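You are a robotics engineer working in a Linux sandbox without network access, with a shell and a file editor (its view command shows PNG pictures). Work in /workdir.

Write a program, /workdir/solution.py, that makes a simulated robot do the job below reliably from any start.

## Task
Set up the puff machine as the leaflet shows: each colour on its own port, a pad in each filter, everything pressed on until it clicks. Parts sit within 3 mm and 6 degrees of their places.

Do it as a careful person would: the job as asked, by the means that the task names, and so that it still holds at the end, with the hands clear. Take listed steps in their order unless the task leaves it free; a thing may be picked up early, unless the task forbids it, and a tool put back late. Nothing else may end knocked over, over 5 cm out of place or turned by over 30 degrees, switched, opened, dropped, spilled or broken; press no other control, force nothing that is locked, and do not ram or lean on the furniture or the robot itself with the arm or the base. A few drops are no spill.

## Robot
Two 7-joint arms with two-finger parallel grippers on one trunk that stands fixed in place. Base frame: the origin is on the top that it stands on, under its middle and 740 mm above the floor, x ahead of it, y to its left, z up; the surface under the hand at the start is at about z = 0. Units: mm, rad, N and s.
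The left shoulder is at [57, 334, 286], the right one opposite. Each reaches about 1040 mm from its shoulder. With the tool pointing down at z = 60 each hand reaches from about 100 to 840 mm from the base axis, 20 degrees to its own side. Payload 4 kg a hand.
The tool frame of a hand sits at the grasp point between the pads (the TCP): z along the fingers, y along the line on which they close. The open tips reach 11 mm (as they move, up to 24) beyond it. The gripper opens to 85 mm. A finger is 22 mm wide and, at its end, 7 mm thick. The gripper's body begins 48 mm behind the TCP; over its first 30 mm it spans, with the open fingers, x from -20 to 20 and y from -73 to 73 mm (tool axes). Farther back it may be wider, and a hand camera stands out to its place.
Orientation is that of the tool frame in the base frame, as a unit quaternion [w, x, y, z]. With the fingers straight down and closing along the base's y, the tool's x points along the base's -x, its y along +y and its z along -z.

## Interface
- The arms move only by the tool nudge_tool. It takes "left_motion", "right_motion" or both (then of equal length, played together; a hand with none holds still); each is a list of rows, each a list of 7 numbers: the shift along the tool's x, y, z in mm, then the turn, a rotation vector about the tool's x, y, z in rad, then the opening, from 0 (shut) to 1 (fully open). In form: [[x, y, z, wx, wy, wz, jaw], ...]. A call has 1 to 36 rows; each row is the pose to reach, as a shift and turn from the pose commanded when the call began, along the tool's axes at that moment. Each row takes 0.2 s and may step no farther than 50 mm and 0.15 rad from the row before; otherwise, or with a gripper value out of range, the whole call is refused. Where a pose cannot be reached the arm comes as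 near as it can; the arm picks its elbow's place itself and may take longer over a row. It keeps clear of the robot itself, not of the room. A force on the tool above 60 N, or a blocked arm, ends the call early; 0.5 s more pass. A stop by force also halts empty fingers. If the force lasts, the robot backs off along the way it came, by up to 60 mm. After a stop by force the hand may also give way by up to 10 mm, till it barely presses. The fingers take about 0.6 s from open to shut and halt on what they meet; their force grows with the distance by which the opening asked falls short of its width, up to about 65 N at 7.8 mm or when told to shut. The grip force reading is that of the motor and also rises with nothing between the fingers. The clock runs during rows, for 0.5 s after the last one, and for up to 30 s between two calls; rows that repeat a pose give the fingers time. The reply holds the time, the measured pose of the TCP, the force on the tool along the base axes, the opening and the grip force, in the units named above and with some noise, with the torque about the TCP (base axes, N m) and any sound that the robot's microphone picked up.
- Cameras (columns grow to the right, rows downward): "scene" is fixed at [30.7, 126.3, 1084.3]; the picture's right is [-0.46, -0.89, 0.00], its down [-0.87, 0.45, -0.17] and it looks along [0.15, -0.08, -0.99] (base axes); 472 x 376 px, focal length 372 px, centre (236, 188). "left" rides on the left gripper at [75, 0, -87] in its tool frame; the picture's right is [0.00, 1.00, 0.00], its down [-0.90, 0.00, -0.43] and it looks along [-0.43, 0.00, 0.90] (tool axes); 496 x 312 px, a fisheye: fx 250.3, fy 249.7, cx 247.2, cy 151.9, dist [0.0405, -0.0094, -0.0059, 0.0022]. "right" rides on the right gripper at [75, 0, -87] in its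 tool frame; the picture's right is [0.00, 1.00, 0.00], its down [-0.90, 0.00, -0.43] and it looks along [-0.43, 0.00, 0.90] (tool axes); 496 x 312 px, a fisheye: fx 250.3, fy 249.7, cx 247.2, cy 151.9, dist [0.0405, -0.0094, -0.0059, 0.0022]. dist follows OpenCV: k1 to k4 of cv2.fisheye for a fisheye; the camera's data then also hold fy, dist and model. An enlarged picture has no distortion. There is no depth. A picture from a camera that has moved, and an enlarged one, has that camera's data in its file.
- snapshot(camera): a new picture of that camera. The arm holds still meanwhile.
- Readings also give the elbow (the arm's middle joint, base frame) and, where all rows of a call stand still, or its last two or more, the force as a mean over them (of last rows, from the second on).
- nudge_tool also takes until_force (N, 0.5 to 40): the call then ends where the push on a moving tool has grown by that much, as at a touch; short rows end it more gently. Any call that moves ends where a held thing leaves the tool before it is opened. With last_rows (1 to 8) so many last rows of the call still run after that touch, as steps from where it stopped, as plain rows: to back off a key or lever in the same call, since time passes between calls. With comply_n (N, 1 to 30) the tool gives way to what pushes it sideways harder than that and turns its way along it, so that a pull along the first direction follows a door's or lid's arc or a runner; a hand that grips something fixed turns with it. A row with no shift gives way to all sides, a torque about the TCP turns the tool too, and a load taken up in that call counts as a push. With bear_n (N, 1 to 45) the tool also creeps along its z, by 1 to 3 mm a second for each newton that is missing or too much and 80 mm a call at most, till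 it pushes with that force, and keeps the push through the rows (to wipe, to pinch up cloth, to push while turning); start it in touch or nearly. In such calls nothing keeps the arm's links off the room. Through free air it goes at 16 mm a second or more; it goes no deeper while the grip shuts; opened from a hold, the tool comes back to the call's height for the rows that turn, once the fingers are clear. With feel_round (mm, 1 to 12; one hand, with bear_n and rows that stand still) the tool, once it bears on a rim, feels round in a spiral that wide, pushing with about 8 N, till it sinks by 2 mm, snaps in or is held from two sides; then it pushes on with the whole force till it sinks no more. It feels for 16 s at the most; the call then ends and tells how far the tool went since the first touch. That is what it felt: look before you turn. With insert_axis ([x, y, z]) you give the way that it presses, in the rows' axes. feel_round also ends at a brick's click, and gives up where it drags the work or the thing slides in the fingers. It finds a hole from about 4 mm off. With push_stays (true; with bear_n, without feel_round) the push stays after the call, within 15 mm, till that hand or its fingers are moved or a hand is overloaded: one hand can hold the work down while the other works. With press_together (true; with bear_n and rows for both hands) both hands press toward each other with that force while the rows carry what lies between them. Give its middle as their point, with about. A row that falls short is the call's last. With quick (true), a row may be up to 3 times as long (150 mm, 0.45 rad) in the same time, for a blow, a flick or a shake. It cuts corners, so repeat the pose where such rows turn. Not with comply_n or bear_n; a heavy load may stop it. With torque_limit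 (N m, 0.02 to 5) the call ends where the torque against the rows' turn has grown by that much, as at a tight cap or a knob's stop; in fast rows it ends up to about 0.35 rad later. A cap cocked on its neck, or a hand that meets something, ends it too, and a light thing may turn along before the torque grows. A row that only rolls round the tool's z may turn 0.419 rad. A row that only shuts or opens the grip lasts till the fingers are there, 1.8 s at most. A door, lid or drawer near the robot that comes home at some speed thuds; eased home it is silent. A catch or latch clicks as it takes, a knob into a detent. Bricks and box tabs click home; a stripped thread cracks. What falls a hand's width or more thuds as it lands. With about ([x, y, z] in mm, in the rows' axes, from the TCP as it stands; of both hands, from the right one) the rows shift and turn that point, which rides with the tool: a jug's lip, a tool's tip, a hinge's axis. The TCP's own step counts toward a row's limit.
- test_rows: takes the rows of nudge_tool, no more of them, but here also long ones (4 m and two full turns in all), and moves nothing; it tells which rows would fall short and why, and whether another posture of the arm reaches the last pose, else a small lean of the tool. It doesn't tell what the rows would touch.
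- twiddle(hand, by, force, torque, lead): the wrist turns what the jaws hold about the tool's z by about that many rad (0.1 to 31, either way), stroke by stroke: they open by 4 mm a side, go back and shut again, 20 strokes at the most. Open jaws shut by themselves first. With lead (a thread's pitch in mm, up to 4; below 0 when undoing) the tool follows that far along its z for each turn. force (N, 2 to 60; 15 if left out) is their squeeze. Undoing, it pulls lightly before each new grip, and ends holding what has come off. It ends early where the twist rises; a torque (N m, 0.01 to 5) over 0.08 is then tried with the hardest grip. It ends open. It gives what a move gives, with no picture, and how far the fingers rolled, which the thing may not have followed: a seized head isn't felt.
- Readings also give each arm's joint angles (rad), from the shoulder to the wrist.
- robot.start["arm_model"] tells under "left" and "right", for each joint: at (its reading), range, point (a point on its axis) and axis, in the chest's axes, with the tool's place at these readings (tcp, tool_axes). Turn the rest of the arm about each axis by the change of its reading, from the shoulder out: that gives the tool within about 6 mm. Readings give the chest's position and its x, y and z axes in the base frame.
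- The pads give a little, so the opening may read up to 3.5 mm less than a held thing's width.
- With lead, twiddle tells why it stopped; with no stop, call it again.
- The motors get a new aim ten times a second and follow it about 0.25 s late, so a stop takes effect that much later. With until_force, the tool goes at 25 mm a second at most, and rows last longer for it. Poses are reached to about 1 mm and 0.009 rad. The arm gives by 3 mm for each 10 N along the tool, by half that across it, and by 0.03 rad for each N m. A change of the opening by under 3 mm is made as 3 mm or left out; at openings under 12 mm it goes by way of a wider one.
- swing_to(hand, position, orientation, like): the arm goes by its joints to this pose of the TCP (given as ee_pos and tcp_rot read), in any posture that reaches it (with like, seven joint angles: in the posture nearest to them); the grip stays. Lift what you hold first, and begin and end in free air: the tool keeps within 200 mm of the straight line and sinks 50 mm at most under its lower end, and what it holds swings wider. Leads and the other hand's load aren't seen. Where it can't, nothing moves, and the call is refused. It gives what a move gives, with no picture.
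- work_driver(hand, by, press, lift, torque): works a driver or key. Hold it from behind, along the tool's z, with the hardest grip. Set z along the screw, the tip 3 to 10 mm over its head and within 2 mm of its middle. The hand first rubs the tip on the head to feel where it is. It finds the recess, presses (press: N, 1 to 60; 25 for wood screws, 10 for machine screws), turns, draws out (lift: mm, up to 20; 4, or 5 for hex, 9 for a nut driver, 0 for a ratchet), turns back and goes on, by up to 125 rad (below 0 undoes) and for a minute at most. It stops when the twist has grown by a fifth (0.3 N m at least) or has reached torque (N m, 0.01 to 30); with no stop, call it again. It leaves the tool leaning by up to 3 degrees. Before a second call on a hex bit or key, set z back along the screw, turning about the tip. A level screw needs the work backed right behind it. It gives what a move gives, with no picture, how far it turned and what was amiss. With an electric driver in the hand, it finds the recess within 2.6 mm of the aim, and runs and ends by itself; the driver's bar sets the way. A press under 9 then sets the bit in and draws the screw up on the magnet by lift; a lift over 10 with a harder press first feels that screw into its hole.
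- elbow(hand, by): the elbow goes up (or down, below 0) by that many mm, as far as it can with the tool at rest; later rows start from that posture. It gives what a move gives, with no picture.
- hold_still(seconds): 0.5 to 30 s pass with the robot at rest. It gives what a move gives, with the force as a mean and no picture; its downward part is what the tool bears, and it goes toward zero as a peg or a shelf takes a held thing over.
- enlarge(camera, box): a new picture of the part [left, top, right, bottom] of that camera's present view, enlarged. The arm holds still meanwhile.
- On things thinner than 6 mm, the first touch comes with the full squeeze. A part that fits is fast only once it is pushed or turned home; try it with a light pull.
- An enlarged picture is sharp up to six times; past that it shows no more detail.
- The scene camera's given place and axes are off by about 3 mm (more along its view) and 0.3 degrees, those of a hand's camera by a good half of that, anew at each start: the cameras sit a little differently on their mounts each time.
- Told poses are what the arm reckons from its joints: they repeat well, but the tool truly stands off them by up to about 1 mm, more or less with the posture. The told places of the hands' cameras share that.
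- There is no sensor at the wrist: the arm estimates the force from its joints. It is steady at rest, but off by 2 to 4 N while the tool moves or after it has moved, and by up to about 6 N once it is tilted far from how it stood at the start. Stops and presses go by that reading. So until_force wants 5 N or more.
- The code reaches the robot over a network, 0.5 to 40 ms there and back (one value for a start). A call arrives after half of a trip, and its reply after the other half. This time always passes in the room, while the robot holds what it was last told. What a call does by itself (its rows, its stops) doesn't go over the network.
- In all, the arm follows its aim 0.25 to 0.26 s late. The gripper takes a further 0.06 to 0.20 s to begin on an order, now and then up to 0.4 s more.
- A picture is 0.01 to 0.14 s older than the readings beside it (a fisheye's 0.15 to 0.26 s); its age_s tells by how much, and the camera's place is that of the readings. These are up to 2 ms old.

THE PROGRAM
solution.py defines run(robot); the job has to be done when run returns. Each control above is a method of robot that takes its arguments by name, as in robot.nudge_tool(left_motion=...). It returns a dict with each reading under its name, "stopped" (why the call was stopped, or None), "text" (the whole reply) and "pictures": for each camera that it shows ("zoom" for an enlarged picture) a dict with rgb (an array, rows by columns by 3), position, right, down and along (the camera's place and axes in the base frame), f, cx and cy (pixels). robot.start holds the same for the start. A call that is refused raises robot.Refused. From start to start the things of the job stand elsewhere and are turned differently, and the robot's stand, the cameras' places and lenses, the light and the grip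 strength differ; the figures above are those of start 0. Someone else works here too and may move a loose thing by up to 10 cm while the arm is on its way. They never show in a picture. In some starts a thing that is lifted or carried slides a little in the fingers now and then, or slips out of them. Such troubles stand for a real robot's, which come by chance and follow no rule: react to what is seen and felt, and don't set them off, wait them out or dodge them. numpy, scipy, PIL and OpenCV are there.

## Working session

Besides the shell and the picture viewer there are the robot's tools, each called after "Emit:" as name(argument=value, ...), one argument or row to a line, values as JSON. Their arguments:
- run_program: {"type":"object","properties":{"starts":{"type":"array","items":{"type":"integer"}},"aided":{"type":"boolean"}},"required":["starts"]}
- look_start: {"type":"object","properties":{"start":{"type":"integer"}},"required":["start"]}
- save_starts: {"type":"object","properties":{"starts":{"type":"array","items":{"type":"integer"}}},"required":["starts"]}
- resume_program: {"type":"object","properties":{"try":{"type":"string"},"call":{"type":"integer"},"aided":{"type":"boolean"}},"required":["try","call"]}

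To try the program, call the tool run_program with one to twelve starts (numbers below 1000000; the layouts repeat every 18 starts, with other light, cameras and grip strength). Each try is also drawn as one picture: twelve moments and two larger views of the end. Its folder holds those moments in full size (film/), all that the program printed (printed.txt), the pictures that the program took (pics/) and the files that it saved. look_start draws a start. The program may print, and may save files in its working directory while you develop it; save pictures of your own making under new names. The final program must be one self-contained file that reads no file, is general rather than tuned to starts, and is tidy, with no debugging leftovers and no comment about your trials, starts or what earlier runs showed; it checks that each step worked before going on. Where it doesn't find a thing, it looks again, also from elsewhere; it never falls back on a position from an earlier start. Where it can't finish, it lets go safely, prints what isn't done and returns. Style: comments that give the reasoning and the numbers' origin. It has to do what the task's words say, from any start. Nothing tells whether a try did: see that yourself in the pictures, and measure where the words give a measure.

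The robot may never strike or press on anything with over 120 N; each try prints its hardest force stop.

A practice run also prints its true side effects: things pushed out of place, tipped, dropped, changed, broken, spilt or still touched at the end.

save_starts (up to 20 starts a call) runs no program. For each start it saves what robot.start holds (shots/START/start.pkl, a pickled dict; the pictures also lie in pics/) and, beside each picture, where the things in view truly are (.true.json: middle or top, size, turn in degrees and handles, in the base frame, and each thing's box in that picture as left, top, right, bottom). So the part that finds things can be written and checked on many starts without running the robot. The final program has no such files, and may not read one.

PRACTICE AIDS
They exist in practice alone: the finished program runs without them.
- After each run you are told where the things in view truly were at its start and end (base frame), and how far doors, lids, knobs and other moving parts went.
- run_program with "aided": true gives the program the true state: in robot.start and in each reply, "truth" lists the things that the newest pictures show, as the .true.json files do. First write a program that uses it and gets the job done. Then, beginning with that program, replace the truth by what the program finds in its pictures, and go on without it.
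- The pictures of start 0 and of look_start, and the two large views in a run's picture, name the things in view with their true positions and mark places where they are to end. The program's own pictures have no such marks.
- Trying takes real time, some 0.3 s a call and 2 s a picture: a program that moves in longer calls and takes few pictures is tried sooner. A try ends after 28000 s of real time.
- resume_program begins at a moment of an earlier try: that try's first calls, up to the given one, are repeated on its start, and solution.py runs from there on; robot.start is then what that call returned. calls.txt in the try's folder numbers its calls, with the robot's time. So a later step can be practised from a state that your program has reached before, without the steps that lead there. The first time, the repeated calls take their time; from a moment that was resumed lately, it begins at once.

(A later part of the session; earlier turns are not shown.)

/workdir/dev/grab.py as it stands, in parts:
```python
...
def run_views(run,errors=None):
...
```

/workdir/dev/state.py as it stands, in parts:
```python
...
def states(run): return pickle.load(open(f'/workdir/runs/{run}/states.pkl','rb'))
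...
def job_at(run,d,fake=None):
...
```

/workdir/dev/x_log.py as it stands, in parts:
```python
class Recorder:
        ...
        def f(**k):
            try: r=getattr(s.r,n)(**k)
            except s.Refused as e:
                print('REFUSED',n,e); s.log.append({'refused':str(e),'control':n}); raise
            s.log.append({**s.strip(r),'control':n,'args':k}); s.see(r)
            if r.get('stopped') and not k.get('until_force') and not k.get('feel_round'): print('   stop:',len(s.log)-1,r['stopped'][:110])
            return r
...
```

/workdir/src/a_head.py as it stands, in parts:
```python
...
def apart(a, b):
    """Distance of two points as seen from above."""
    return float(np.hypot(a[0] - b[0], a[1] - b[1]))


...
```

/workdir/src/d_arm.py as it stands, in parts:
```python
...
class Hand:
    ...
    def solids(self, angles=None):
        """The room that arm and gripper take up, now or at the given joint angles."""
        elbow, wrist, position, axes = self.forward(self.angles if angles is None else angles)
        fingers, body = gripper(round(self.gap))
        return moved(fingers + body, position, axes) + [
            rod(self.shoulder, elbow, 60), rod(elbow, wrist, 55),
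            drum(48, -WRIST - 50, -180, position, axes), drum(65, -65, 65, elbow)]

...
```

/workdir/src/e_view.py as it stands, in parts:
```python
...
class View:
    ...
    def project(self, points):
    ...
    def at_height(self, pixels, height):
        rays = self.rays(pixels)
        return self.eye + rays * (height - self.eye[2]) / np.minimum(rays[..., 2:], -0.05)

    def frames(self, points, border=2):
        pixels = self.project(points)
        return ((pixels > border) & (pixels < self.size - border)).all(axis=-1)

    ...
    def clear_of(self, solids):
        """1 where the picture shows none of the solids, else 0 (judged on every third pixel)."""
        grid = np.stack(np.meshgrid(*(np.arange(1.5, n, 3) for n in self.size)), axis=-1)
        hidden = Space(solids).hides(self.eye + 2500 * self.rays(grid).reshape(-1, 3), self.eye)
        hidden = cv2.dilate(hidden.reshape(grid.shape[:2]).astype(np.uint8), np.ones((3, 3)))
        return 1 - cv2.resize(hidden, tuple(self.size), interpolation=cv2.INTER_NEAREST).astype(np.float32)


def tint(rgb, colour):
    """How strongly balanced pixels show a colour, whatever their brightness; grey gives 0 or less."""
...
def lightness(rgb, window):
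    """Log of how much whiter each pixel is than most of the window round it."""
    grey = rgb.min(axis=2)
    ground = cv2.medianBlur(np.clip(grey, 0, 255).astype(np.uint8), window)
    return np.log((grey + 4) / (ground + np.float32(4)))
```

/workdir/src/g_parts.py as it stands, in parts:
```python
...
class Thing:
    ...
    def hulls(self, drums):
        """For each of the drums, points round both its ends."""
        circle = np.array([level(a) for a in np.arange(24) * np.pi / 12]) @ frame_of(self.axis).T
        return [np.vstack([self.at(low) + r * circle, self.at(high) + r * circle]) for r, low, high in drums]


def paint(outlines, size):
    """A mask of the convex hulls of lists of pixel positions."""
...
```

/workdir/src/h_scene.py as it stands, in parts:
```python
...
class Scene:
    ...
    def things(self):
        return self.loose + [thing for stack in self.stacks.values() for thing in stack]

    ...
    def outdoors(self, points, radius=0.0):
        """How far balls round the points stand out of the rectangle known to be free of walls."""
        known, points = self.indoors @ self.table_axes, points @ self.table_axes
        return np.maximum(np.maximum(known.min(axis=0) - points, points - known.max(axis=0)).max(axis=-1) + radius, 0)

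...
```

```bash
cd /workdir; cat src/k_job.py
```

```text
# ---------------------------------------------------------------- taking and leaving parts

TOUCH = 8.0         # N: a touch, clear of the 2 to 4 N by which the force reading is off in motion
FIRMEST = 50.0      # N: over the 45 N that a push fit may take, under the arm's own stop at 60 N


class Handler(Planner):
    """Picks parts up and puts them down."""

    def measure(self, thing, view):
        """Brings the records round a loose part up to date. Returns its own."""
        blockers = Space(view.robot_solids + self.solids([thing]))
        # In or on its socket a part rests on nothing flat, and hardly shows against its own colour.
        on_stack = any(apart(thing.foot, stack[0].foot) < 12 for stack in self.stacks.values())
        if thing.kind in RODS:      # its height and slope are known better than this one picture tells them
            seen = fit(thing, view, blockers, (4, 2.5, 1.5, 1, 0.8), loose=(3, 3, 0.2), wobble=0.015)
        else:
            seen = fit(thing, view, blockers, (4, 3, 2, 1.3, 0.9, 0.7), loose=(8, 8, 3))
            seen = polish(seen, view, blockers) if on_stack else self.rested(seen, view, [thing])
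        self.loose.remove(thing)
        if seen.quality > (0.35 if on_stack else 0.5):
            self.note(seen)
        for colour in KINDS:
            if colour in PAINTS or thing.kind in self.missing(colour):
                self.take_in(view, thing.middle, colour, 70)
        for seen in self.loose:
            if str(seen) == str(thing) and apart(seen.middle, thing.middle) < 35:
                return seen
        self.last_seen[str(thing)] = thing.middle
        raise Trouble(f"the {thing} is no longer where it was")

    def go_over(self, stance, height):
        try:
            self.travel(stance.hand, *stance.raised(height))
        except Trouble:
            self.failed_stances.append(stance)
            raise

    def take(self, thing, stance, port=None):
        """Looks at the part from above its grip, then takes and lifts it. Returns the hand."""
        hand = stance.hand
        for _ in range(4):
            hand.set_opening(stance.opening)
            self.go_over(stance, HOVER)
            thing = self.measure(thing, self.close_up(hand, thing.ends, 50))
            before, stance = stance, self.plan(thing, port, hands=[hand])
            if stance is None:
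                raise Trouble(f"seen from close by, the {thing} has no room for the {hand.side} hand")
            if (np.linalg.norm(stance.position - before.position) < 15
                    and Rotation.from_matrix(before.axes.T @ stance.axes).magnitude() < 0.3):
                break
        else:
            raise Trouble(f"the {thing} looks different each time")
        hold = hand.hold = stance.hold
        hand.opening = stance.opening
        hand.go(*stance.raised(HOVER - 5))
        # The second, short move takes out the first one's error.
        if hand.go(*stance.raised(8), until_force=TOUCH + 2) or hand.go(*stance.raised(0), until_force=TOUCH + 2):
            self.failed_stances.append(stance)
            raise Trouble(f"the fingers met something on their way to the {thing}")
        hand.set_opening(hold.opening)
        if not hand.filled:
            gap = hand.gap
            hand.set_opening(stance.opening)
            self.failed_stances.append(stance)
            raise Trouble(f"the fingers shut to {gap:.1f} mm on the {thing}")
        # The pads centre and square it; for the rest it stays as it lay.
        part = thing.in_tool(*hand.pose)
        part = part.turned(part.axis * (1, 0, 1) + hold.part.axis * (0, 9, 0))
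        part.foot[1] -= part.middle[1]
        hand.load = part
        self.loose.remove(thing)
        stopped = hand.shift(25 * EZ, stride=8) or hand.shift((HOVER - 25) * EZ, stride=25)
        if stopped:
            raise Trouble(f"lifting the {thing} was stopped: {stopped}")
        return hand

    def stance_for_load(self, hand, place, without=()):
        hold = dataclasses.replace(hand.hold, part=hand.load)
        return self.stance(self.obstacles(hand, without), hand, hold, place, inertia=0.25)

    @staticmethod
    def measure_load(hand, view, doubted):
        """Where the held part sits in the fingers; it may have slid, or turned about their closing line.

        The fingers hide much of it, and squash a seal out of shape. So, unless its place is doubted
        already, a large slide is only believed on clear evidence.
        """
        position, axes = hand.pose
        held, blockers = hand.load.carried(position, axes), Space(view.robot_solids)
        anchor = float(np.clip((position + (tip_reach(hand.gap) - 10) * axes[:, 2] - held.foot) @ held.axis,
                               *GRIPS[held.kind].wall))
        between_pads = {"anchor": anchor, "square_to": axes[:, 1],
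                        "loose_axes": np.column_stack([np.cross(axes[:, 1], held.axis), axes[:, 1], held.axis])}

        def match(thing):
            """Its sides along the pads look the same however it slid, so only the other edges count."""
            _, across, shift, sure, _ = find_edges(thing, view, 0.8, blockers)
            weight = 1 - (across @ axes[:, 1]) ** 2
            return (weight * sure * (np.abs(shift) < 0.45)).sum() / (weight.sum() + 4)

        best = fit(held, view, blockers, (2, 1.3, 0.9, 0.7), loose=(1, 1, 1.5), wobble=0.03, **between_pads)
        if match(best) < (0.75 if doubted else 0.5 * (held.kind != "seal")):
            starts = [held.put(held.at(anchor) - slide * EZ - anchor * axis, axis) for slide in (0, 4, 8, 12, -4)
                      for axis in turn(np.outer((0, 0.07, -0.07, 0.2, -0.2, 0.4, -0.4), axes[:, 1])) @ held.axis]
            other = max((fit(start, view, blockers, loose=(2, 1, 4), wobble=0.1, **between_pads) for start in starts), key=match)
            if match(other) > (match(best) + 0.1 if doubted else 0.75):
                best = other
        if best.quality < 0.3:
            raise Trouble(f"the {hand.load} does not show in the fingers")
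        hand.load = best.in_tool(position, axes)

    @staticmethod
    def ease_off(hand, rest):
        """Takes a push off; the arm gives 0.35 mm a newton. rest is the unloaded force reading."""
        push = (hand.reading("force") - rest)[2]
        if push > 4:
            hand.shift(0.35 * (push - 2) * EZ)

    def let_go(self, hand, rest, opening):
        """Opens and withdraws; returns the part where it was left."""
        self.ease_off(hand, rest)       # or the hand would spring on
        part = hand.load.carried(*hand.pose)
        hand.set_opening(opening)
        hand.load = None
        hand.shift(HOVER * EZ, stride=20)
        return part

    def set_down(self, hand):
        """Puts the held part on a bare spot, if it can so that it may be fitted from there."""
        part, options = hand.load, []
        port = next((port for kind, port in self.undone() if str(self.seat(kind, port)) == str(part)), None)
        for penalty, place in self.parking_places(part, 3, 8):
            stance = self.stance_for_load(hand, place)
            if stance:
                options.append((stance.cost + penalty, stance, place))
        if not options:
            raise Trouble(f"there is nowhere to put the {part} down")
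        options.sort(key=lambda option: option[0])

        def cost_with_fitting(option):
            taking = port and self.plan(option[2], port)
            return option[0] + (taking.cost if taking else 50)

        stance = min(options[:12], key=cost_with_fitting)[1]
        self.go_over(stance, HOVER)
        hand.follow([stance.raised(25)], stride=25)
        rest = hand.reading("force")
        hand.go(*stance.raised(-1.5), until_force=TOUCH)
        self.note(self.let_go(hand, rest, stance.opening))

    def make_room(self, thing, port):
        """Moves the part itself, or a loose neighbour that is in the way, to a bare spot."""
        options = []
        for other in self.loose:
            stance = self.plan(other) if apart(other.middle, thing.middle) < 110 else None
            if stance and other is thing:
                options.append((stance.cost, other, stance))
            elif stance:
                # A neighbour may be only one of several in the way; a tall one is best left in its block.
                then = self.plan(thing, port, [other]) or self.plan(thing, None, [other])
                options.append((stance.cost + (then.cost if then else 40) + 15 * self.in_block(other), other, stance))
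        if not options:
            self.measure(thing, self.close_up(self.approach(thing.middle, 230), thing.ends, 50))
            raise Trouble(f"no hand has room to take the {thing}")
        _, other, stance = min(options, key=lambda option: option[0])
        self.set_down(self.take(other, stance))

    def recover(self):
        """After trouble: the hands go up out of the way and are emptied."""
        for hand in self.hands:
            if hand.load and not hand.filled:
                self.last_seen[str(hand.load)] = hand.load.carried(*hand.pose).middle
                hand.load = None
            if hand.pose[0][2] < 150:
                hand.shift(60 * EZ, stride=15)
            if hand.load:
                self.set_down(hand)


# ---------------------------------------------------------------- fitting parts

class Job(Handler):
    """Fits the parts one by one."""

    def aim(self, hand, port, doubted):
        """Brings the held part over its socket and measures both in one picture, so that the
        camera's and the arm's errors drop out. Returns the stance that seats it."""
        kind, stack = hand.load.kind, self.stacks[port]
        seat, sockets = self.seat(kind, port), [thing for thing in stack if thing.kind != "pad"]
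        # A seal hardly shows against its cover, so the cover is placed first.
        sockets = sockets[-2:] if kind == "e-cigarette" else sockets[-1:]
        height = HOVER if seat.shape.radius > 15 else GRIPS[kind].entry + 28
        stance = self.stance_for_load(hand, seat, stack)
        for _ in range(3):
            if stance is None:
                break
            self.go_over(stance, height)
            shown = [hand.load.carried(*hand.pose), *sockets]
            view = self.close_up(hand, np.vstack([hull for thing in shown for hull in thing.hulls(thing.shape.drums)]), 8)
            self.measure_load(hand, view, doubted)
            position, axes = hand.pose
            held, offset = hand.load.carried(position, axes), np.zeros(3)
            for socket in sockets:
                blockers = Space(view.robot_solids + self.solids([socket]) + held.solids())
                seen = fit(socket.put(socket.foot + offset, EZ), view, blockers, loose=(1, 1, 0.6), wobble=0.01)
                if seen.quality > 0.35:
                    offset = (seen.at(seen.shape.length) - socket.foot) * (1, 1, 0)
            seat.foot[:2] = stack[0].foot[:2] + offset[:2]
            if kind == "cover" and colour_share(stack[-1], view, Space(view.robot_solids + held.solids())) < 0.4:
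                self.last_seen["pad"] = stack.pop().middle
                raise Trouble(f"the pad is no longer in the {port} cup")
            axes = shortest_turn(held.axis, EZ) @ axes
            stance = dataclasses.replace(stance, position=seat.foot - axes @ hand.load.foot, axes=axes)
            angles, cost = hand.joints(stance.position, axes)
            if cost + self.crowding(self.obstacles(hand, stack), hand, angles, hand.gap) == np.inf:
                stance = self.stance_for_load(hand, seat, stack)
            elif held.tilt < 0.07 and apart(held.foot, seat.foot) < 6:
                return stance
        raise Trouble(f"the {hand.load} can't be fitted as it sits in the fingers")

    @staticmethod
    def press(hand, rest, deepest, steer, firmest=FIRMEST):
        """Pushes down in small steps till it has snapped and bears on the socket's bottom.

        Under load the arm wanders outward by 0.1 mm a newton. A socket that holds the hand is
        yielded to; a part that would cock instead needs the hand steered back onto its line.
        """
        line = hand.pose[0]
        while hand.pose[0][2] > deepest:
            force = hand.reading("force") - rest
            # The arm gives 0.15 mm a newton across the tool; two thirds of that per step don't overshoot.
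            aside = 0.1 * np.sign(force) * np.maximum(np.abs(force) - 2.5, 0) + steer * (line - hand.pose[0])
            if force[2] > (TOUCH if hand.snapped else firmest) or hand.shift(np.clip(aside, -1.2, 1.2) * (1, 1, 0) - 2 * EZ):
                break

    def insert(self, hand, port):
        """Sets the held part into its socket and, if the grip allows, presses it home."""
        kind = hand.load.kind
        entry = GRIPS[kind].entry
        for attempt in range(3):
            stance = self.aim(hand, port, doubted=attempt > 0)
            home = stance.position[2]
            hand.follow([stance.raised(entry + 25)], stride=25)
            if hand.go(*stance.raised(entry + 5), until_force=TOUCH + 2):
                self.suspects.add(port)
                raise Trouble(f"the {hand.load} met something over its socket")
            rest, hand.snapped = hand.reading("force"), False
            hand.go(*stance.raised(-1.5), until_force=TOUCH)
            # The chamfers take up the first 2 mm. A light push lets them centre the part; feeling
            # round drags the stack askew, so it is kept for a part that truly stands on the rim.
            touch, rim = hand.pose[0][2], home + entry - 2.2
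            if touch > rim and kind != "pad":
                self.press(hand, rest, min(rim, touch - 1.5), steer=0, firmest=1.5 * TOUCH)
            if hand.pose[0][2] > max(rim, touch - 1.5) and (attempt > 0 or kind == "pad"):
                hand.follow([hand.pose], bear_n=TOUCH + 2, feel_round=4, insert_axis=(-EZ @ hand.pose[1]).tolist())
            inside = hand.snapped or hand.pose[0][2] <= max(rim, touch - 1.5)
            # A pad only lies in its cup, and a seal would turn in its slanted grip.
            if inside and kind not in ("pad", "seal"):
                self.press(hand, rest, home - 4, steer=0.8 * (kind in RODS))
            if hand.snapped and kind in RODS:
                # Each joint has some 3 degrees of play, so the stack is set upright by its top.
                self.ease_off(hand, rest)
                askew = hand.load.carried(*hand.pose).middle - self.stacks[port][0].foot - hand.bias
                hand.shift(np.clip(-askew, -4, 4) * (1, 1, 0), stride=1.5)
            # A loose e-cigarette wouldn't stand.
            if hand.snapped or (inside and kind != "e-cigarette"):
                self.let_go(hand, rest, stance.opening)
                return
            hand.shift(30 * EZ, stride=10)
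        self.suspects.add(port)
        raise Trouble(f"the {hand.load} does not go into its socket")

    def press_on_top(self, kind, port):
        """Presses a part that stands in its socket home with the flat of the shut fingertips."""
        seat, entry = self.seat(kind, port), GRIPS[kind].entry
        top = seat.shape.outline[-1, 1] if kind == "cup" else seat.shape.length
        hold = Hold(seat.put((tip_reach(0) + top) * EZ, -EZ), 0, 0, 0)
        stances = [self.stance(self.obstacles(hand, self.stacks[port]), hand, hold, seat, inertia=0.25) for hand in self.hands]
        stance = min(filter(None, stances), key=lambda stance: stance.cost, default=None)
        if stance is None:
            raise Trouble(f"no hand gets straight over the {seat}")
        hand = stance.hand
        hand.set_opening(0)
        self.stacks[port].append(seat.put(seat.foot + entry * EZ, EZ))
        try:
            self.travel(hand, *stance.raised(entry + 30))
        finally:
            self.stacks[port].pop()
        hand.go(*stance.raised(entry + 5))
        rest, hand.snapped = hand.reading("force"), False
        hand.go(*stance.raised(-1.5), until_force=TOUCH)
        self.press(hand, rest, stance.position[2] - 4, steer=1.0)
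        hand.shift((0.35 * FIRMEST + 50) * EZ, stride=15)
        hand.set_opening(FULL_GAP / 2)
        return hand

    def inspect(self, hand, kind, port):
        """Looks whether the part sits at its place; if not, it counts as loose again."""
        seat = self.seat(kind, port)
        view = self.close_up(hand, np.vstack(seat.hulls(seat.shape.drums)), 25)
        blockers = Space(view.robot_solids + self.solids())
        seen = fit(seat, view, blockers, loose=(3, 3, 3), wobble=0.1)
        if hand.snapped:
            return seen
        seen = polish(seen, view, blockers)
        # Tighter than the task's 3 mm and 6 degrees by what the picture may be off.
        if seen.quality > 0.35 and np.linalg.norm(seen.foot - seat.foot) < 2.7 and seen.tilt < 0.08:
            return seen
        if seen.quality > 0.35:
            self.note(seen)
        self.last_seen[str(seat)] = seat.middle
        self.suspects.add(port)
        raise Trouble(f"the {seat} does not sit at its place")

    def attempt(self, kind, port):
        """One go at a step: fits the part, or makes room for taking it."""
        seat = self.seat(kind, port)
        if port in self.suspects:
            self.suspects.remove(port)
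            self.look_at_stack(port)
            return
        for thing in self.loose:
            if str(thing) != str(seat) and Space(seat.solids()).distance(skin(thing.solids(), 5), 5).min() < 2:
                self.make_room(thing, None)
                return
        if not any(str(thing) == str(seat) for thing in self.loose):
            self.search(kind, seat.colour, self.last_seen.pop(str(seat), None))
        plans = [(thing, self.plan(thing, port)) for thing in self.loose if str(thing) == str(seat)]
        if not plans:
            raise Lost(f"the {seat} is not to be seen")
        thing, stance = min(plans, key=lambda pair: pair[1].cost if pair[1] else np.inf)
        if stance is None:
            self.make_room(thing, port)
            return
        hand = self.take(thing, stance, port)
        self.insert(hand, port)
        if kind != "pad" and not hand.snapped:
            hand = self.press_on_top(kind, port)
        self.inspect(hand, kind, port)
        self.stacks[port].append(seat)

    def awkward(self, step):
        """The loose parts that will be hard to fit from where they lie, with what that would cost:
        the one for this step, and those near the ports once the stacks have grown."""
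        found, stacks = [], self.stacks
        self.stacks = {port: list(stack) for port, stack in stacks.items()}
        for kind, port in [step] + [later for later in self.undone() if later != step]:
            seat = self.seat(kind, port)
            for thing in self.loose:
                if str(thing) == str(seat) and ((kind, port) == step or any(
                        len(self.stacks[each]) > len(stack) and apart(stack[0].foot, thing.middle) < 170
                        for each, stack in stacks.items())):
                    stance = self.plan(thing, port, () if (kind, port) == step else self.loose)
                    found.append((thing, stance.cost if stance else np.inf))
            self.stacks[port].append(seat)
        self.stacks = stacks
        return [(thing, cost) for thing, cost in found if cost > 11 and not self.in_block(thing)]

    def clear_away(self, step, moved):
        """Moves such a part to a bare spot if that is easier, twice at most. Tells whether it did."""
        for thing, cost_later in self.awkward(step):
            stance = self.plan(thing) if moved.count(str(thing)) < 2 else None
            if stance and stance.cost < cost_later - 4:
                moved.append(str(thing))
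                self.set_down(self.take(thing, stance))
                return True
        return False

    def assemble(self):
        """Goes through the steps in their order; a port is left as it is once a step on it won't work."""
        patience, troubled, moved = dict.fromkeys(STEPS, 14), False, []
        while True:
            given_up = {port for kind, port in self.undone() if patience[kind, port] <= 0}
            steps = [(kind, port) for kind, port in self.undone() if port not in given_up]
            if not steps:
                return
            patience[steps[0]] -= 1
            try:
                if troubled:
                    self.recover()
                troubled = False
                if not self.clear_away(steps[0], moved):
                    self.attempt(*steps[0])
            except Trouble as trouble:
                print(f"Trying again: {trouble}.")
                patience[steps[0]] -= 4 * isinstance(trouble, Lost)
                troubled = True

    def finish(self):
        """Leaves the hands empty and clear, and tells what isn't done."""
        for action in [self.recover] + [functools.partial(self.rest, hand) for hand in self.hands]:
            try:
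                action()
            except Trouble as trouble:
                print(f"At the end {trouble}.")
        for kind, port in self.undone():
            print(f"Not done: the {kind} over the {port} port.")


def run(robot):
    work(Job(robot))


def work(job):
    try:
        job.survey()
        job.assemble()
    except Trouble as trouble:
        print(f"Giving up: {trouble}.")
    job.finish()
```

```bash
cd /workdir; cat dev/x_log.py dev/x_run.py dev/x_drop.py dev/state.py dev/build.py dev/sub.py dev/pics.py dev/calls.py; cat /tmp/q.py; ls /tmp/*.py
```

```text
class Recorder:
    """dev: logs replies for offline replay"""
    def __init__(s,robot):
        s.r=robot; s.start=robot.start; s.Refused=robot.Refused; s.log=[s.strip(robot.start)]; s.truth={}; s.states=[]; s.see(robot.start)
    def see(s,r):
        T=r.get('truth',[]); names={t['name'] for t in T if t['name'] not in ('filter pad','parts block')}
        s.truth={k:v for k,v in s.truth.items() if k[0] not in names}
        for t in T: s.truth[(t['name'],tuple(t['centre']))]=t
    def strip(s,r):
        r=dict(r); r['pictures']={k:{a:b for a,b in p.items() if a!='rgb'} for k,p in r.get('pictures',{}).items()}; return r
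    def __getattr__(s,n):
        def f(**k):
            try: r=getattr(s.r,n)(**k)
            except s.Refused as e:
                print('REFUSED',n,e); s.log.append({'refused':str(e),'control':n}); raise
            s.log.append({**s.strip(r),'control':n,'args':k}); s.see(r)
            if r.get('stopped') and not k.get('until_force') and not k.get('feel_round'): print('   stop:',len(s.log)-1,r['stopped'][:110])
            return r
        return f
    def save(s):
        import pickle; pickle.dump(s.log,open('log.pkl','wb')); pickle.dump(s.states,open('states.pkl','wb'))
def truth_of(rec,th):
    name={'cup':'filter cup','cover':'filter cover'}.get(th.kind,th.kind); name={'pad':'filter pad','flow tube':'flow tube'}.get(th.kind,f'{th.colour} {name}')
    T=[t for t in rec.truth.values() if t['name']==name]
    return min(T,key=lambda t:apart(t['centre'],th.middle)) if T else None
def against(rec,th):
    t=truth_of(rec,th); s=f'{th} q{th.quality:.2f} tilt {np.degrees(th.tilt):.0f}'
    return s+(f"/{t['tilt']} d{(th.middle-t['centre']).round(1).tolist()}" if t else f' at {th.middle.round(1).tolist()}')

def trace(job,rec):
    import time
    def wrap(name,after):
        f=getattr(job,name)
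        def g(*a,**k):
            k0=len(rec.log); r=f(*a,**k); after(r,k0,*a); return r
        setattr(job,name,g)
    def slant(p): return round(np.degrees(np.arctan2(p.axis[0],-p.axis[2])),1)
    def lean(axes): return round(np.degrees(np.arccos(min(-axes[2,2],1))))
    wrap('measure',lambda r,k0,*a: print(f'  [{k0}] seen',against(rec,r),file=LOG))
    wrap('take',lambda h,k0,*a: print(f'  [{k0}] took {h.load} {h.side} slant {slant(h.load)} lean {lean(h.pose[1])} gap {h.gap} open {a[1].opening:.0f} cost {a[1].cost:.1f} foot {h.load.foot.round(1)}',file=LOG))
    def ml(r,k0,h,v,*a):
        held=h.load.carried(*h.pose); print(f'  [{k0}] load slant {slant(h.load)} foot {h.load.foot.round(1)} gap {h.gap}',against(rec,held),file=LOG)
    wrap('measure_load',ml)
    def aim(s,k0,h,c,*a):
        foot=s.position+s.axes@h.load.foot; print(f'  [{k0}] aim lean {lean(s.axes)} socket-port {(foot-job.stacks[c][0].foot)[:2].round(1)}',file=LOG); job._st=s
    wrap('aim',aim)
    def curve(k0,h):
        z=job._st.position if h.load else np.array([0,0,job._deep+4])
        return ' '.join(f"{r[h.side+'_ee_pos'][2]-z[2]:.1f}:{r[h.side+'_force'][2]:.0f}({r[h.side+'_force'][0]:.0f},{r[h.side+'_force'][1]:.0f})"+('*' if 'snap' in r['text'] else '') for r in rec.log[k0:] if 'clock' in r)
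    def ins(r,k0,h,*a):
        for k in range(k0,len(rec.log)):
            r=rec.log[k]; ar=r.get('args',{})
            if ar.get('until_force') or ar.get('feel_round'): print(f"  [{k}] {'feel' if ar.get('feel_round') else 'touch'} at",(np.array(r[h.side+'_ee_pos'])-job._st.position).round(1),r['stopped'] if ar.get('feel_round') else '',file=LOG)
    wrap('insert',ins)
    _s=job.stance
    wrap('press',lambda r,k0,h,*a: setattr(job,'_deep',a[1]) or print(f'  [{k0}] press',curve(k0-2,h),file=LOG))
    wrap('inspect',lambda r,k0,*a: print(f'  [{k0}] inspect',r and against(rec,r),r and (r.foot-job.seat(r.kind,a[2]).foot).round(1),(truth_of(rec,job.seat(a[1],a[2])) or {}).get('centre'),file=LOG))
    wrap('set_down',lambda r,k0,*a: print(f'[{k0}] set down {job.loose[-1]} at {job.loose[-1].middle.round()}'))
    wrap('search',lambda r,k0,*a: print(f'[{k0}..{len(rec.log)}] search',a[:2]))
    def sv(r,k0):
        print('cams',[h.camera_error.round(4).tolist() for h in job.hands],[f.kind for f in job.fixtures],{c:s[0].foot.round(1).tolist() for c,s in job.stacks.items()},file=LOG)
        k=job.indoors@job.table_axes; print('table',(np.array([k.min(0),k.max(0)])@job.table_axes.T)[:,:2].round().tolist(),'rests',[round(a[0],1) for a in job.rests.values()],file=LOG)
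        for th in job.loose: print('  ',against(rec,th),file=LOG)
    wrap('survey',sv)
    wrap('attempt',lambda r,k0,*a: print(f'[{k0}..{len(rec.log)}] done',a,'t',job.hands[0].readings['clock'],file=LOG))
    th=lambda t:(t.kind,t.colour,t.foot.copy(),t.axis.copy(),t.quality)
    def snap(name):
        f=getattr(job,name)
        def g(*a,**k):
            rec.states.append(dict(name=name,k=len(rec.log),args=[th(x) if isinstance(x,Thing) else x.side if isinstance(x,Hand) else x if isinstance(x,str) else None for x in a],
                fix=[(x.kind,x.place,x.size) for x in job.fixtures],loose=[th(t) for t in job.loose],stacks={c:[th(t) for t in s] for c,s in job.stacks.items()},indoors=job.indoors,axes=job.table_axes,
                rests=list(job.rests.values()),readings={a:b for a,b in job.hands[0].readings.items() if a not in('pictures','arm_model','truth','text')},cams=[(h.camera_error,h.colour_cast) for h in job.hands],bias=[h.bias for h in job.hands],
                loads=[(h.load and th(h.load),h.opening,h.hold and (th(h.hold.part),h.hold.width,h.hold.opening,h.hold.gap,h.hold.cost,h.hold.fitting)) for h in job.hands],last_seen=dict(job.last_seen)))
            try: return f(*a,**k)
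            except Trouble as e:
                if name in('attempt','clear_away','recover'):
                    print(f'[..{len(rec.log)}] TROUBLE',e,file=LOG); rec.troubles.append(str(e)[:25])
                    if len(rec.troubles)>LIMIT or rec.troubles[-4:]==[rec.troubles[-1]]*4: raise Abort(e)
                raise
        setattr(job,name,g)
    for n in('attempt','clear_away','measure','measure_load','inspect','recover','search','aim'): snap(n)

class Abort(Exception): pass
LIMIT=13
def run(robot):
    import time
    global LOG
    LOG=open('trace.txt','w')
    rec=Recorder(robot); job=Job(rec); t=time.process_time(); trace(job,rec)
    rec.troubles=[]
    try: work(job)
    except Abort as e: print('ABORTED',e)
    finally:
        rec.save(); print('cpu',round(time.process_time()-t),'snaps',sum('snap' in r.get('text','') for r in rec.log),'swings',sum(r.get('control')=='swing_to' for r in rec.log)); LOG.close()

# dev: lets parts fall once each, to practise the recovery
_trace=trace
def trace(job,rec):
    _trace(job,rec)
    seed=int(abs(rec.start['left_ee_pos'][0])*10); rng=np.random.default_rng(seed); done=set()
    mode={}
    def drop(h):
        print(f'[{len(rec.log)}] DROP',h.load,h.load.carried(*h.pose).middle.round(),file=LOG)
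        o=h.opening; h.set_opening(h.gap+12); h.set_opening(o); raise Trouble(f'{len(done)} test drop')
    take,aim=job.take,job.aim
    def take2(th,st,port=None):
        h=take(th,st,port); key=(th.kind,port)
        if port and key not in mode: mode[key]=rng.choice(['lift','over','none'],p=DROPS[th.kind])
        if port and key not in done and mode[key]=='lift': done.add(key); drop(h)
        return h
    def aim2(h,port,**k):
        s=aim(h,port,**k); key=(h.load.kind,port)
        if key not in done and mode.get(key)=='over': done.add(key); h.shift(np.r_[rng.uniform(-35,35,2),10]); drop(h)
        return s
    job.take,job.aim=take2,aim2
DROPS={'cup':(.5,.2,.3),'pad':(.2,.2,.6),'cover':(.5,.2,.3),'seal':(.4,.2,.4),'e-cigarette':(.8,.2,0),'flow tube':(.8,.2,0)}
LIMIT=40
# states(run): the saved states; job_at(run,state): a Job as it was then; job.robot replays from there
exec(open('/workdir/dev/grab.py').read())
def states(run): return pickle.load(open(f'/workdir/runs/{run}/states.pkl','rb'))
mk=lambda t:Thing(t[0],'glass' if t[0]=='flow tube' else t[1],*t[2:4]).rated(t[4])
def job_at(run,d,fake=None):
    fake=fake or Fake(run); fake.k=d['k']-1; job=Job(fake); job.fake=fake
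    for k,p,s in d['fix']: x=Fixture(k,p); x.size=s; job.fixtures.append(x)
    job.loose=[mk(t) for t in d['loose']]; job.stacks={c:[mk(t) for t in s] for c,s in d['stacks'].items()}; job.indoors=d['indoors']; job.table_axes=d['axes']
    job.rests=dict(zip(job.hands,d['rests'])); job.hands[0].readings.update(d['readings']); job.last_seen=dict(d['last_seen'])
    for h,(e,c),(l,o,hold) in zip(job.hands,d['cams'],d['loads']):
        h.camera_error,h.colour_cast=e,c; h.load=l and mk(l); h.opening=o; h.hold=hold and Hold(mk(hold[0]),*hold[1:])
    for h,b in zip(job.hands,d.get('bias',())): h.bias=b
    return job
def view_at(job,k):
    r=job.fake.reply(k); h=job.hands[r['args']['camera']=='right']
    v=View(list(r['pictures'].values())[0],h,h.solids_in_own_view()+job.other(h).solids()+ROBOT_BASE); v.truth=r.get('truth',[]); return v
def true_name(th):
    name={'cup':'filter cup','cover':'filter cover'}.get(th.kind,th.kind); return {'pad':'filter pad','flow tube':'flow tube'}.get(th.kind,f'{th.colour} {name}')
def versus(th,truth):
    T=[t for t in truth if t['name']==true_name(th)]; s=f'q{th.quality:.2f} tilt {np.degrees(th.tilt):.1f}'
    if not T: return s
    t=min(T,key=lambda t:np.linalg.norm(t['centre']-th.middle)); return s+f"/{t['tilt']} d{(th.middle-t['centre']).round(1).tolist()}"
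import sys,glob
# build.py [extra dev files]: joins src/*.py (and the extras) into solution.py
parts=[open(f).read() for f in sorted(glob.glob('/workdir/src/*.py'))]+[open(f).read() for f in sys.argv[1:]]
open('/workdir/solution.py','w').write(''.join(parts))
def sub(f,a,b,n=1):
    f='/workdir/'+f; s=open(f).read(); assert s.count(a)==n,(f,a,s.count(a)); open(f,'w').write(s.replace(a,b))
def between(f,a,b,new):
    f='/workdir/'+f; s=open(f).read(); i=s.index(a); j=s.index(b,i) if b else len(s); open(f,'w').write(s[:i]+new+s[j:])
# pics.py run cols scale call... : montage of the pictures taken at (or just after) these calls
import sys; args=sys.argv[1:]
exec(open('/workdir/dev/lib.py').read()); exec(open('/workdir/dev/replay.py').read())
ims=[]; cols,sc=int(args[0]),float(args[1])
for a in args[2:]:
    if '_' in a: fake=Fake(a); continue
    k=min(j for j in fake.files if j>=int(a)); im=cv2.imread(fake.files[k]); im=cv2.resize(im,None,fx=sc,fy=sc,interpolation=cv2.INTER_AREA if sc<1 else cv2.INTER_CUBIC)
    cv2.putText(im,f'{fake.dir.split("/")[-1]} {k}',(3,12),0,0.45,(0,255,255),1); ims.append(im)
cv2.imwrite('/tmp/a.png',tile(ims,cols))
import sys,pickle,numpy as np
log=pickle.load(open(f'/workdir/runs/{sys.argv[1]}/log.pkl','rb'))
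for k in range(int(sys.argv[2]),min(int(sys.argv[3])+1,len(log))):
    r=log[k]; a=r.get('args',{}); side=a.get('hand') or a.get('camera') or ('left' if 'left_motion' in a else 'right' if 'right_motion' in a else side if 'side' in dir() else 'left')
    m=a.get(side+'_motion'); s=f"{k} {r.get('control')} {side} "+(f"n{len(m)} jaw{m[-1][6]*85:.1f} " if m else '')+' '.join(f'{x}={y}' for x,y in a.items() if x not in('left_motion','right_motion','hand','camera','like','position','orientation','box','seconds'))
    if 'clock' in r: s+=f" t{r['clock']} p{r[side+'_ee_pos']} F{r[side+'_force']} gap{r[side+'_finger_gap']} g{r[side+'_grip_force']}"
    if r.get('stopped'): s+=' STOP '+r['stopped']
    s+=' '.join(' | '+l for l in r.get('text','').splitlines() if l.startswith('heard') or len(sys.argv)>4 and not l.startswith(('left_','right_','clock','chest')))
    print(s)
exec(open('/workdir/dev/state.py').read())
def show(s):
    if s is None: return None
    return f'{s.hand.side} cost {s.cost:.1f} open {s.opening:.0f} axis {s.hold.part.axis} foot {s.hold.part.foot} lean {np.degrees(np.arccos(min(-s.axes[2,2],1))):.0f}'
run='021_start9'
V,fake=run_views(run); S=states(run)
d=[d for d in S if d['name']=='search' and d['k']==435][0]; job=job_at(run,d)
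for a,b in ((441,445),(451,454),(441,454),(445,451)):
    t=time.time(); th=triangulate('e-cigarette','red',[V[a],V[b]],np.array([358,-368,14.]),job.things(),job.fixtures)
    print(a,b,round(angle(V[a].eye-(350,-360,20),V[b].eye-(350,-360,20)),2),th and (versus(th,V[b].truth),round(th.bottom,1)),round(time.time()-t,1))
job.loose.append(th); print(show(job.plan(th,'red'))); print(show(job.plan(th)))
d=[d for d in S if d['name']=='search' and d['k']==746][0]; job=job_at(run,d)
for a,b in ((750,753),(750,757),(750,761)):
    th=triangulate('flow tube','glass',[V[a],V[b]],np.array([340,-84,14.]),job.things(),job.fixtures)
    print(a,b,round(angle(V[a].eye-(344,-84,80),V[b].eye-(344,-84,80)),2),th and (versus(th,V[b].truth),round(th.bottom,1)))
if th: job.loose.append(th); print(show(job.plan(th,'white')))
run='021_start0'
V,fake=run_views(run); S=states(run)
d=[d for d in S if d['name']=='search' and d['k']==737][0]; job=job_at(run,d)
print([(k,v.fisheye is None) for k,v in V.items() if 737<k<760])
Z=[k for k,v in V.items() if 737<k<760 and v.fisheye is None]
for a,b in itertools.combinations(Z,2):
    tr=[t for t in V[Z[-1]].truth if t['name']=='flow tube'][0]
    th=triangulate('flow tube','glass',[V[a],V[b]],np.array(tr['centre']),job.things(),job.fixtures)
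    print(a,b,round(angle(V[a].eye-tr['centre'],V[b].eye-tr['centre']),2),th and (versus(th,[tr]),round(th.bottom,1),th.axis))
/tmp/e.py
/tmp/q.py
/tmp/sol_bak.py
/tmp/t.py
```

```bash
cd /workdir; cat dev/grab.py dev/replay.py; sed -n 1,42p dev/lib.py
```

```text
# rebuilds Views of a logged run without replaying the program: views(run) -> {call: View}
exec(open('/workdir/dev/lib.py').read()); exec(open('/workdir/dev/replay.py').read())
import re,ast
def run_views(run,errors=None):
    fake=Fake(run); rd=dict(fake.log[0]); hands={s:Hand(None,rd,s) for s in('left','right')}
    if errors is None:
        line=open(fake.dir+'/trace.txt').readline(); errors=ast.literal_eval(re.search(r'\[\[.*?\]\]',line).group(0))
    for h,e in zip(hands.values(),errors): h.camera_error=np.array(e)
    V={}
    for k,r in enumerate(fake.log):
        rd.update({a:b for a,b in r.items() if a!='pictures'})
        if k in fake.files:
            h=hands[r['args']['camera']]; o=hands['left' if h.side=='right' else 'right']
            pic=list(fake.reply(k)['pictures'].values())[0]
            v=View(pic,h,h.solids_in_own_view()+o.solids()+ROBOT_BASE); v.truth=r.get('truth',[]); v.pose=h.pose; v.gap=h.gap; V[k]=v
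    for h in hands.values():
        vs=[v for v in V.values() if v.hand is h]; Survey.balance(h,[v for v in vs if v.fisheye is not None][:4])
        for v in vs: v.balance(h.colour_cast)
    return V,fake
def thing_of(t):
    n=t['name']; kind={'filter cup':'cup','filter cover':'cover','filter pad':'pad'}.get(n.replace('red ','').replace('green ',''),n.replace('red ','').replace('green ',''))
    if kind not in SHAPES: return None
    col=n.split()[0] if n.split()[0] in('red','green') else 'white'
    return Thing(kind,col,np.array(t['centre'])-SHAPES[kind].length/2*EZ)
# offline replay of a logged run: exec after lib
import os
class Diverged(Exception): pass
class Fake:
    class Refused(Exception): pass
    def __init__(s,run,stop=None):
        s.dir=f'/workdir/runs/{run}'; s.log=pickle.load(open(s.dir+'/log.pkl','rb')); s.k=0; s.stop=stop
        files=sorted(f for f in glob.glob(s.dir+'/pics/*.png') if not os.path.basename(f).startswith('000'))
        files.sort(key=lambda f:int(os.path.basename(f).split('_')[0]))
        s.files={}; 
        for k,r in enumerate(s.log[1:],1):
            if r.get('control') in('snapshot','enlarge') and 'refused' not in r: s.files[k]=files.pop(0)
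        s.start=s.log[0]
    def reply(s,k):
        r=dict(s.log[k])
        if k in s.files:
            r['pictures']={n:{**p,'rgb':cv2.imread(s.files[k])[:,:,::-1].copy()} for n,p in r['pictures'].items()}
        return r
    def __getattr__(s,n):
        def f(**a):
            s.k+=1
            if s.k>=len(s.log) or (s.stop and s.k>s.stop) or s.log[s.k]['control']!=n: raise Diverged(f'{s.k} {n}')
            if 'refused' in s.log[s.k]: raise s.Refused(s.log[s.k]['refused'])
            return s.reply(s.k)
        return f
def truth_all(fake):
    T={}
    for r in fake.log:
        for t in r.get('truth',[]): T[(t['name'],tuple(np.round(t['centre'])))]=t
    return list(T.values())
import sys,json,glob,pickle,time
sys.path.insert(0,'/workdir/dev')
for f in sorted(glob.glob('/workdir/src/*.py')): exec(compile(open(f).read(),f,'exec'))
np.set_printoptions(precision=2,suppress=True,linewidth=170)
def tile(ims,cols):
    ims=[cv2.cvtColor(i,cv2.COLOR_GRAY2BGR) if i.ndim==2 else i for i in ims]
    H=max(i.shape[0] for i in ims); W=max(i.shape[1] for i in ims); rows=(len(ims)+cols-1)//cols
    M=np.zeros((rows*H,cols*W,3),np.uint8)
    for k,i in enumerate(ims): M[k//cols*H:k//cols*H+i.shape[0],k%cols*W:k%cols*W+i.shape[1]]=i
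    return M
def u8(a,s=1,o=0): return np.clip(a*s+o,0,255).astype(np.uint8)
def pano(run):
    out,truth=pickle.load(open(glob.glob(f'/workdir/runs/{run}/out.pkl')[0],'rb')); rd={}
    hands={s:Hand(None,rd,s) for s in ('left','right')}; views=[]
    for side,pic,st in out:
        rd.update(st); h=hands[side]; o=hands['left' if side=='right' else 'right']
        views.append(View(pic,h,h.solids_in_own_view()+o.solids()+ROBOT_BASE))
    return views,truth,hands
def loadpic(f):
    c=json.load(open(f+'.json')); c={k:(np.array(v) if isinstance(v,list) else v) for k,v in c.items()}
    c['rgb']=cv2.imread(f+'.png')[:,:,::-1].copy(); return c
def cast_of(views):
    px=np.vstack([v.picture['rgb'][(v.free>0)&(v.picture['rgb'].min(2)>40)][::7] for v in views]).astype(float); return np.median(px/px.mean(1,keepdims=True),0)
def wb(views):
    for h in {v.hand for v in views}:
        vs=[v for v in views if v.hand is h]; h.colour_cast=cast_of(vs)
        for v in vs: v.balance(h.colour_cast)
def start_views(s):
    d=pickle.load(open(f'/workdir/shots/{s}/start.pkl','rb')); hands={k:Hand(None,d,k) for k in ('left','right')}; views=[]
    for k,h in hands.items():
        o=hands['left' if k=='right' else 'right']; views.append(View(d['pictures'][k],h,h.solids_in_own_view()+o.solids()+ROBOT_BASE))
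    T={}
    for f in glob.glob(f'/workdir/shots/{s}/pics/*.true.json'):
        for t in json.load(open(f))['things']: T[(t['name'],tuple(t['centre']))]=t
    return views,list(T.values()),hands
def overlay(view,things,blockers=None,sc=1):
    im=view.picture['rgb'][:,:,::-1].copy(); im=u8(255*(im/255.)**0.75)
    for th in things:
        P,M,s,sure,outer=find_edges(th,view,0.7,blockers or Space(ROBOT_BASE[:1]))
        for u,w,o,d in zip(view.project(P),sure,outer,s):
            cv2.circle(im,(int(u[0]),int(u[1])),1,((0,255,255) if o else (255,255,0)) if w>0.5 and abs(d)<0.4 else (255,0,255),-1)
    return im
```

```bash
cd /workdir; cat > /tmp/w.py <<'EOF'
exec(open('/workdir/dev/state.py').read())
rows=[]
for run in ['020_start1','020_start13','020_start17','020_start2','020_start6','020_start8','021_start0','021_start4','021_start9']:
    V,fake=run_views(run); S=states(run)
    for k,v in V.items():
        if v.fisheye is None: continue
        d=([d for d in S if d['k']<=k] or S[:1])[-1]; job=job_at(run,d,fake)
        known=[t for t in job.things() if t.kind!='pad' or t not in job.loose]
        masked=[f for f in job.fixtures if f.kind in('leaflet','block')]
        free=v.free*v.clear_of([s for f in masked for s in f.solids()])
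        for thing in known:
            if thing.colour=='white' and v.frames(thing.middle,-60):
                margin=1+2*int(1.5+2*v.f[0]/np.linalg.norm(thing.middle-v.eye))
                own=paint([v.project(h) for h in thing.hulls(thing.shape.drums)],v.size); free=free*(1-cv2.dilate(own,np.ones((margin,margin))))
        window=min(1+2*int(60*v.f[0]/v.eye[2]),255)
        L=lightness(v.rgb,window); mask=(L>0.11)&(tint(v.rgb,'blue')>-0.3)
        n,lab,stats,cs=cv2.connectedComponentsWithStats((mask*free).astype(np.uint8))
        grey=np.log(v.rgb.min(axis=2)+4)
        pads=[np.array(t['centre']) for t in v.truth if t['name']=='filter pad']
        for i in range(1,n):
            _,_,w,h,c=stats[i]; p=v.at_height(cs[i]+0.5,14); px=np.linalg.norm(p-v.eye)/v.f[0]
            if not(c>=6 and 250<c*px**2<8000 and max(w,h)*px<190): continue
            if p[0]<0 or job.outdoors(p)>200 or min(apart(p,h.shoulder) for h in job.hands)>1000: continue
            m=(lab==i).astype(np.uint8); ring=cv2.dilate(m,np.ones((9,9)))-cv2.dilate(m,np.ones((3,3)))
            inner=np.median(grey[m>0]); out=grey[ring>0]
            true=any(np.linalg.norm(v.project(q+[0,0,4])-cs[i])*px<20 for q in pads)
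            (_,_),(a,b),_=cv2.minAreaRect(cv2.findNonZero(m))
            rows.append((run,k,true,c*px**2,inner-np.percentile(out,50),inner-np.percentile(out,85),max(a,b)*px,job.outdoors(p),c/max((a+1)*(b+1),1),p))
pickle.dump(rows,open('/tmp/w.pkl','wb'))
A=np.array([r[2:9] for r in rows],float); T=A[:,0]>0
print(T.sum(),(~T).sum())
for j,n in enumerate(['area','step50','step85','len','outd','fill']):
    print(n,np.percentile(A[T,j+1],[0,2,10,50,90,100]),np.percentile(A[~T,j+1],[0,10,25,50,75,90,100]))
EOF
python /tmp/w.py
```

```text
119 1117
area [ 277.86  334.96  538.32  890.93 1083.66 1207.22] [ 251.17  356.18  558.37 1064.1  1982.8  3317.64 7913.4 ]
step50 [0.31 0.38 0.43 0.52 0.7  1.06] [-0.11  0.    0.02  0.06  0.17  0.34  1.14]
step85 [-0.06  0.25  0.36  0.45  0.54  0.77] [-0.6  -0.1  -0.05 -0.02 -0.    0.04  0.66]
len [18.94 26.29 31.49 35.17 38.93 69.18] [ 16.58  30.06  41.78  61.59  85.29 117.45 207.3 ]
outd [0. 0. 0. 0. 0. 0.] [  0.     0.     0.     0.     0.    49.14 199.73]
fill [0.48 0.55 0.7  0.78 0.82 0.85] [0.21 0.44 0.49 0.56 0.65 0.72 0.86]
```

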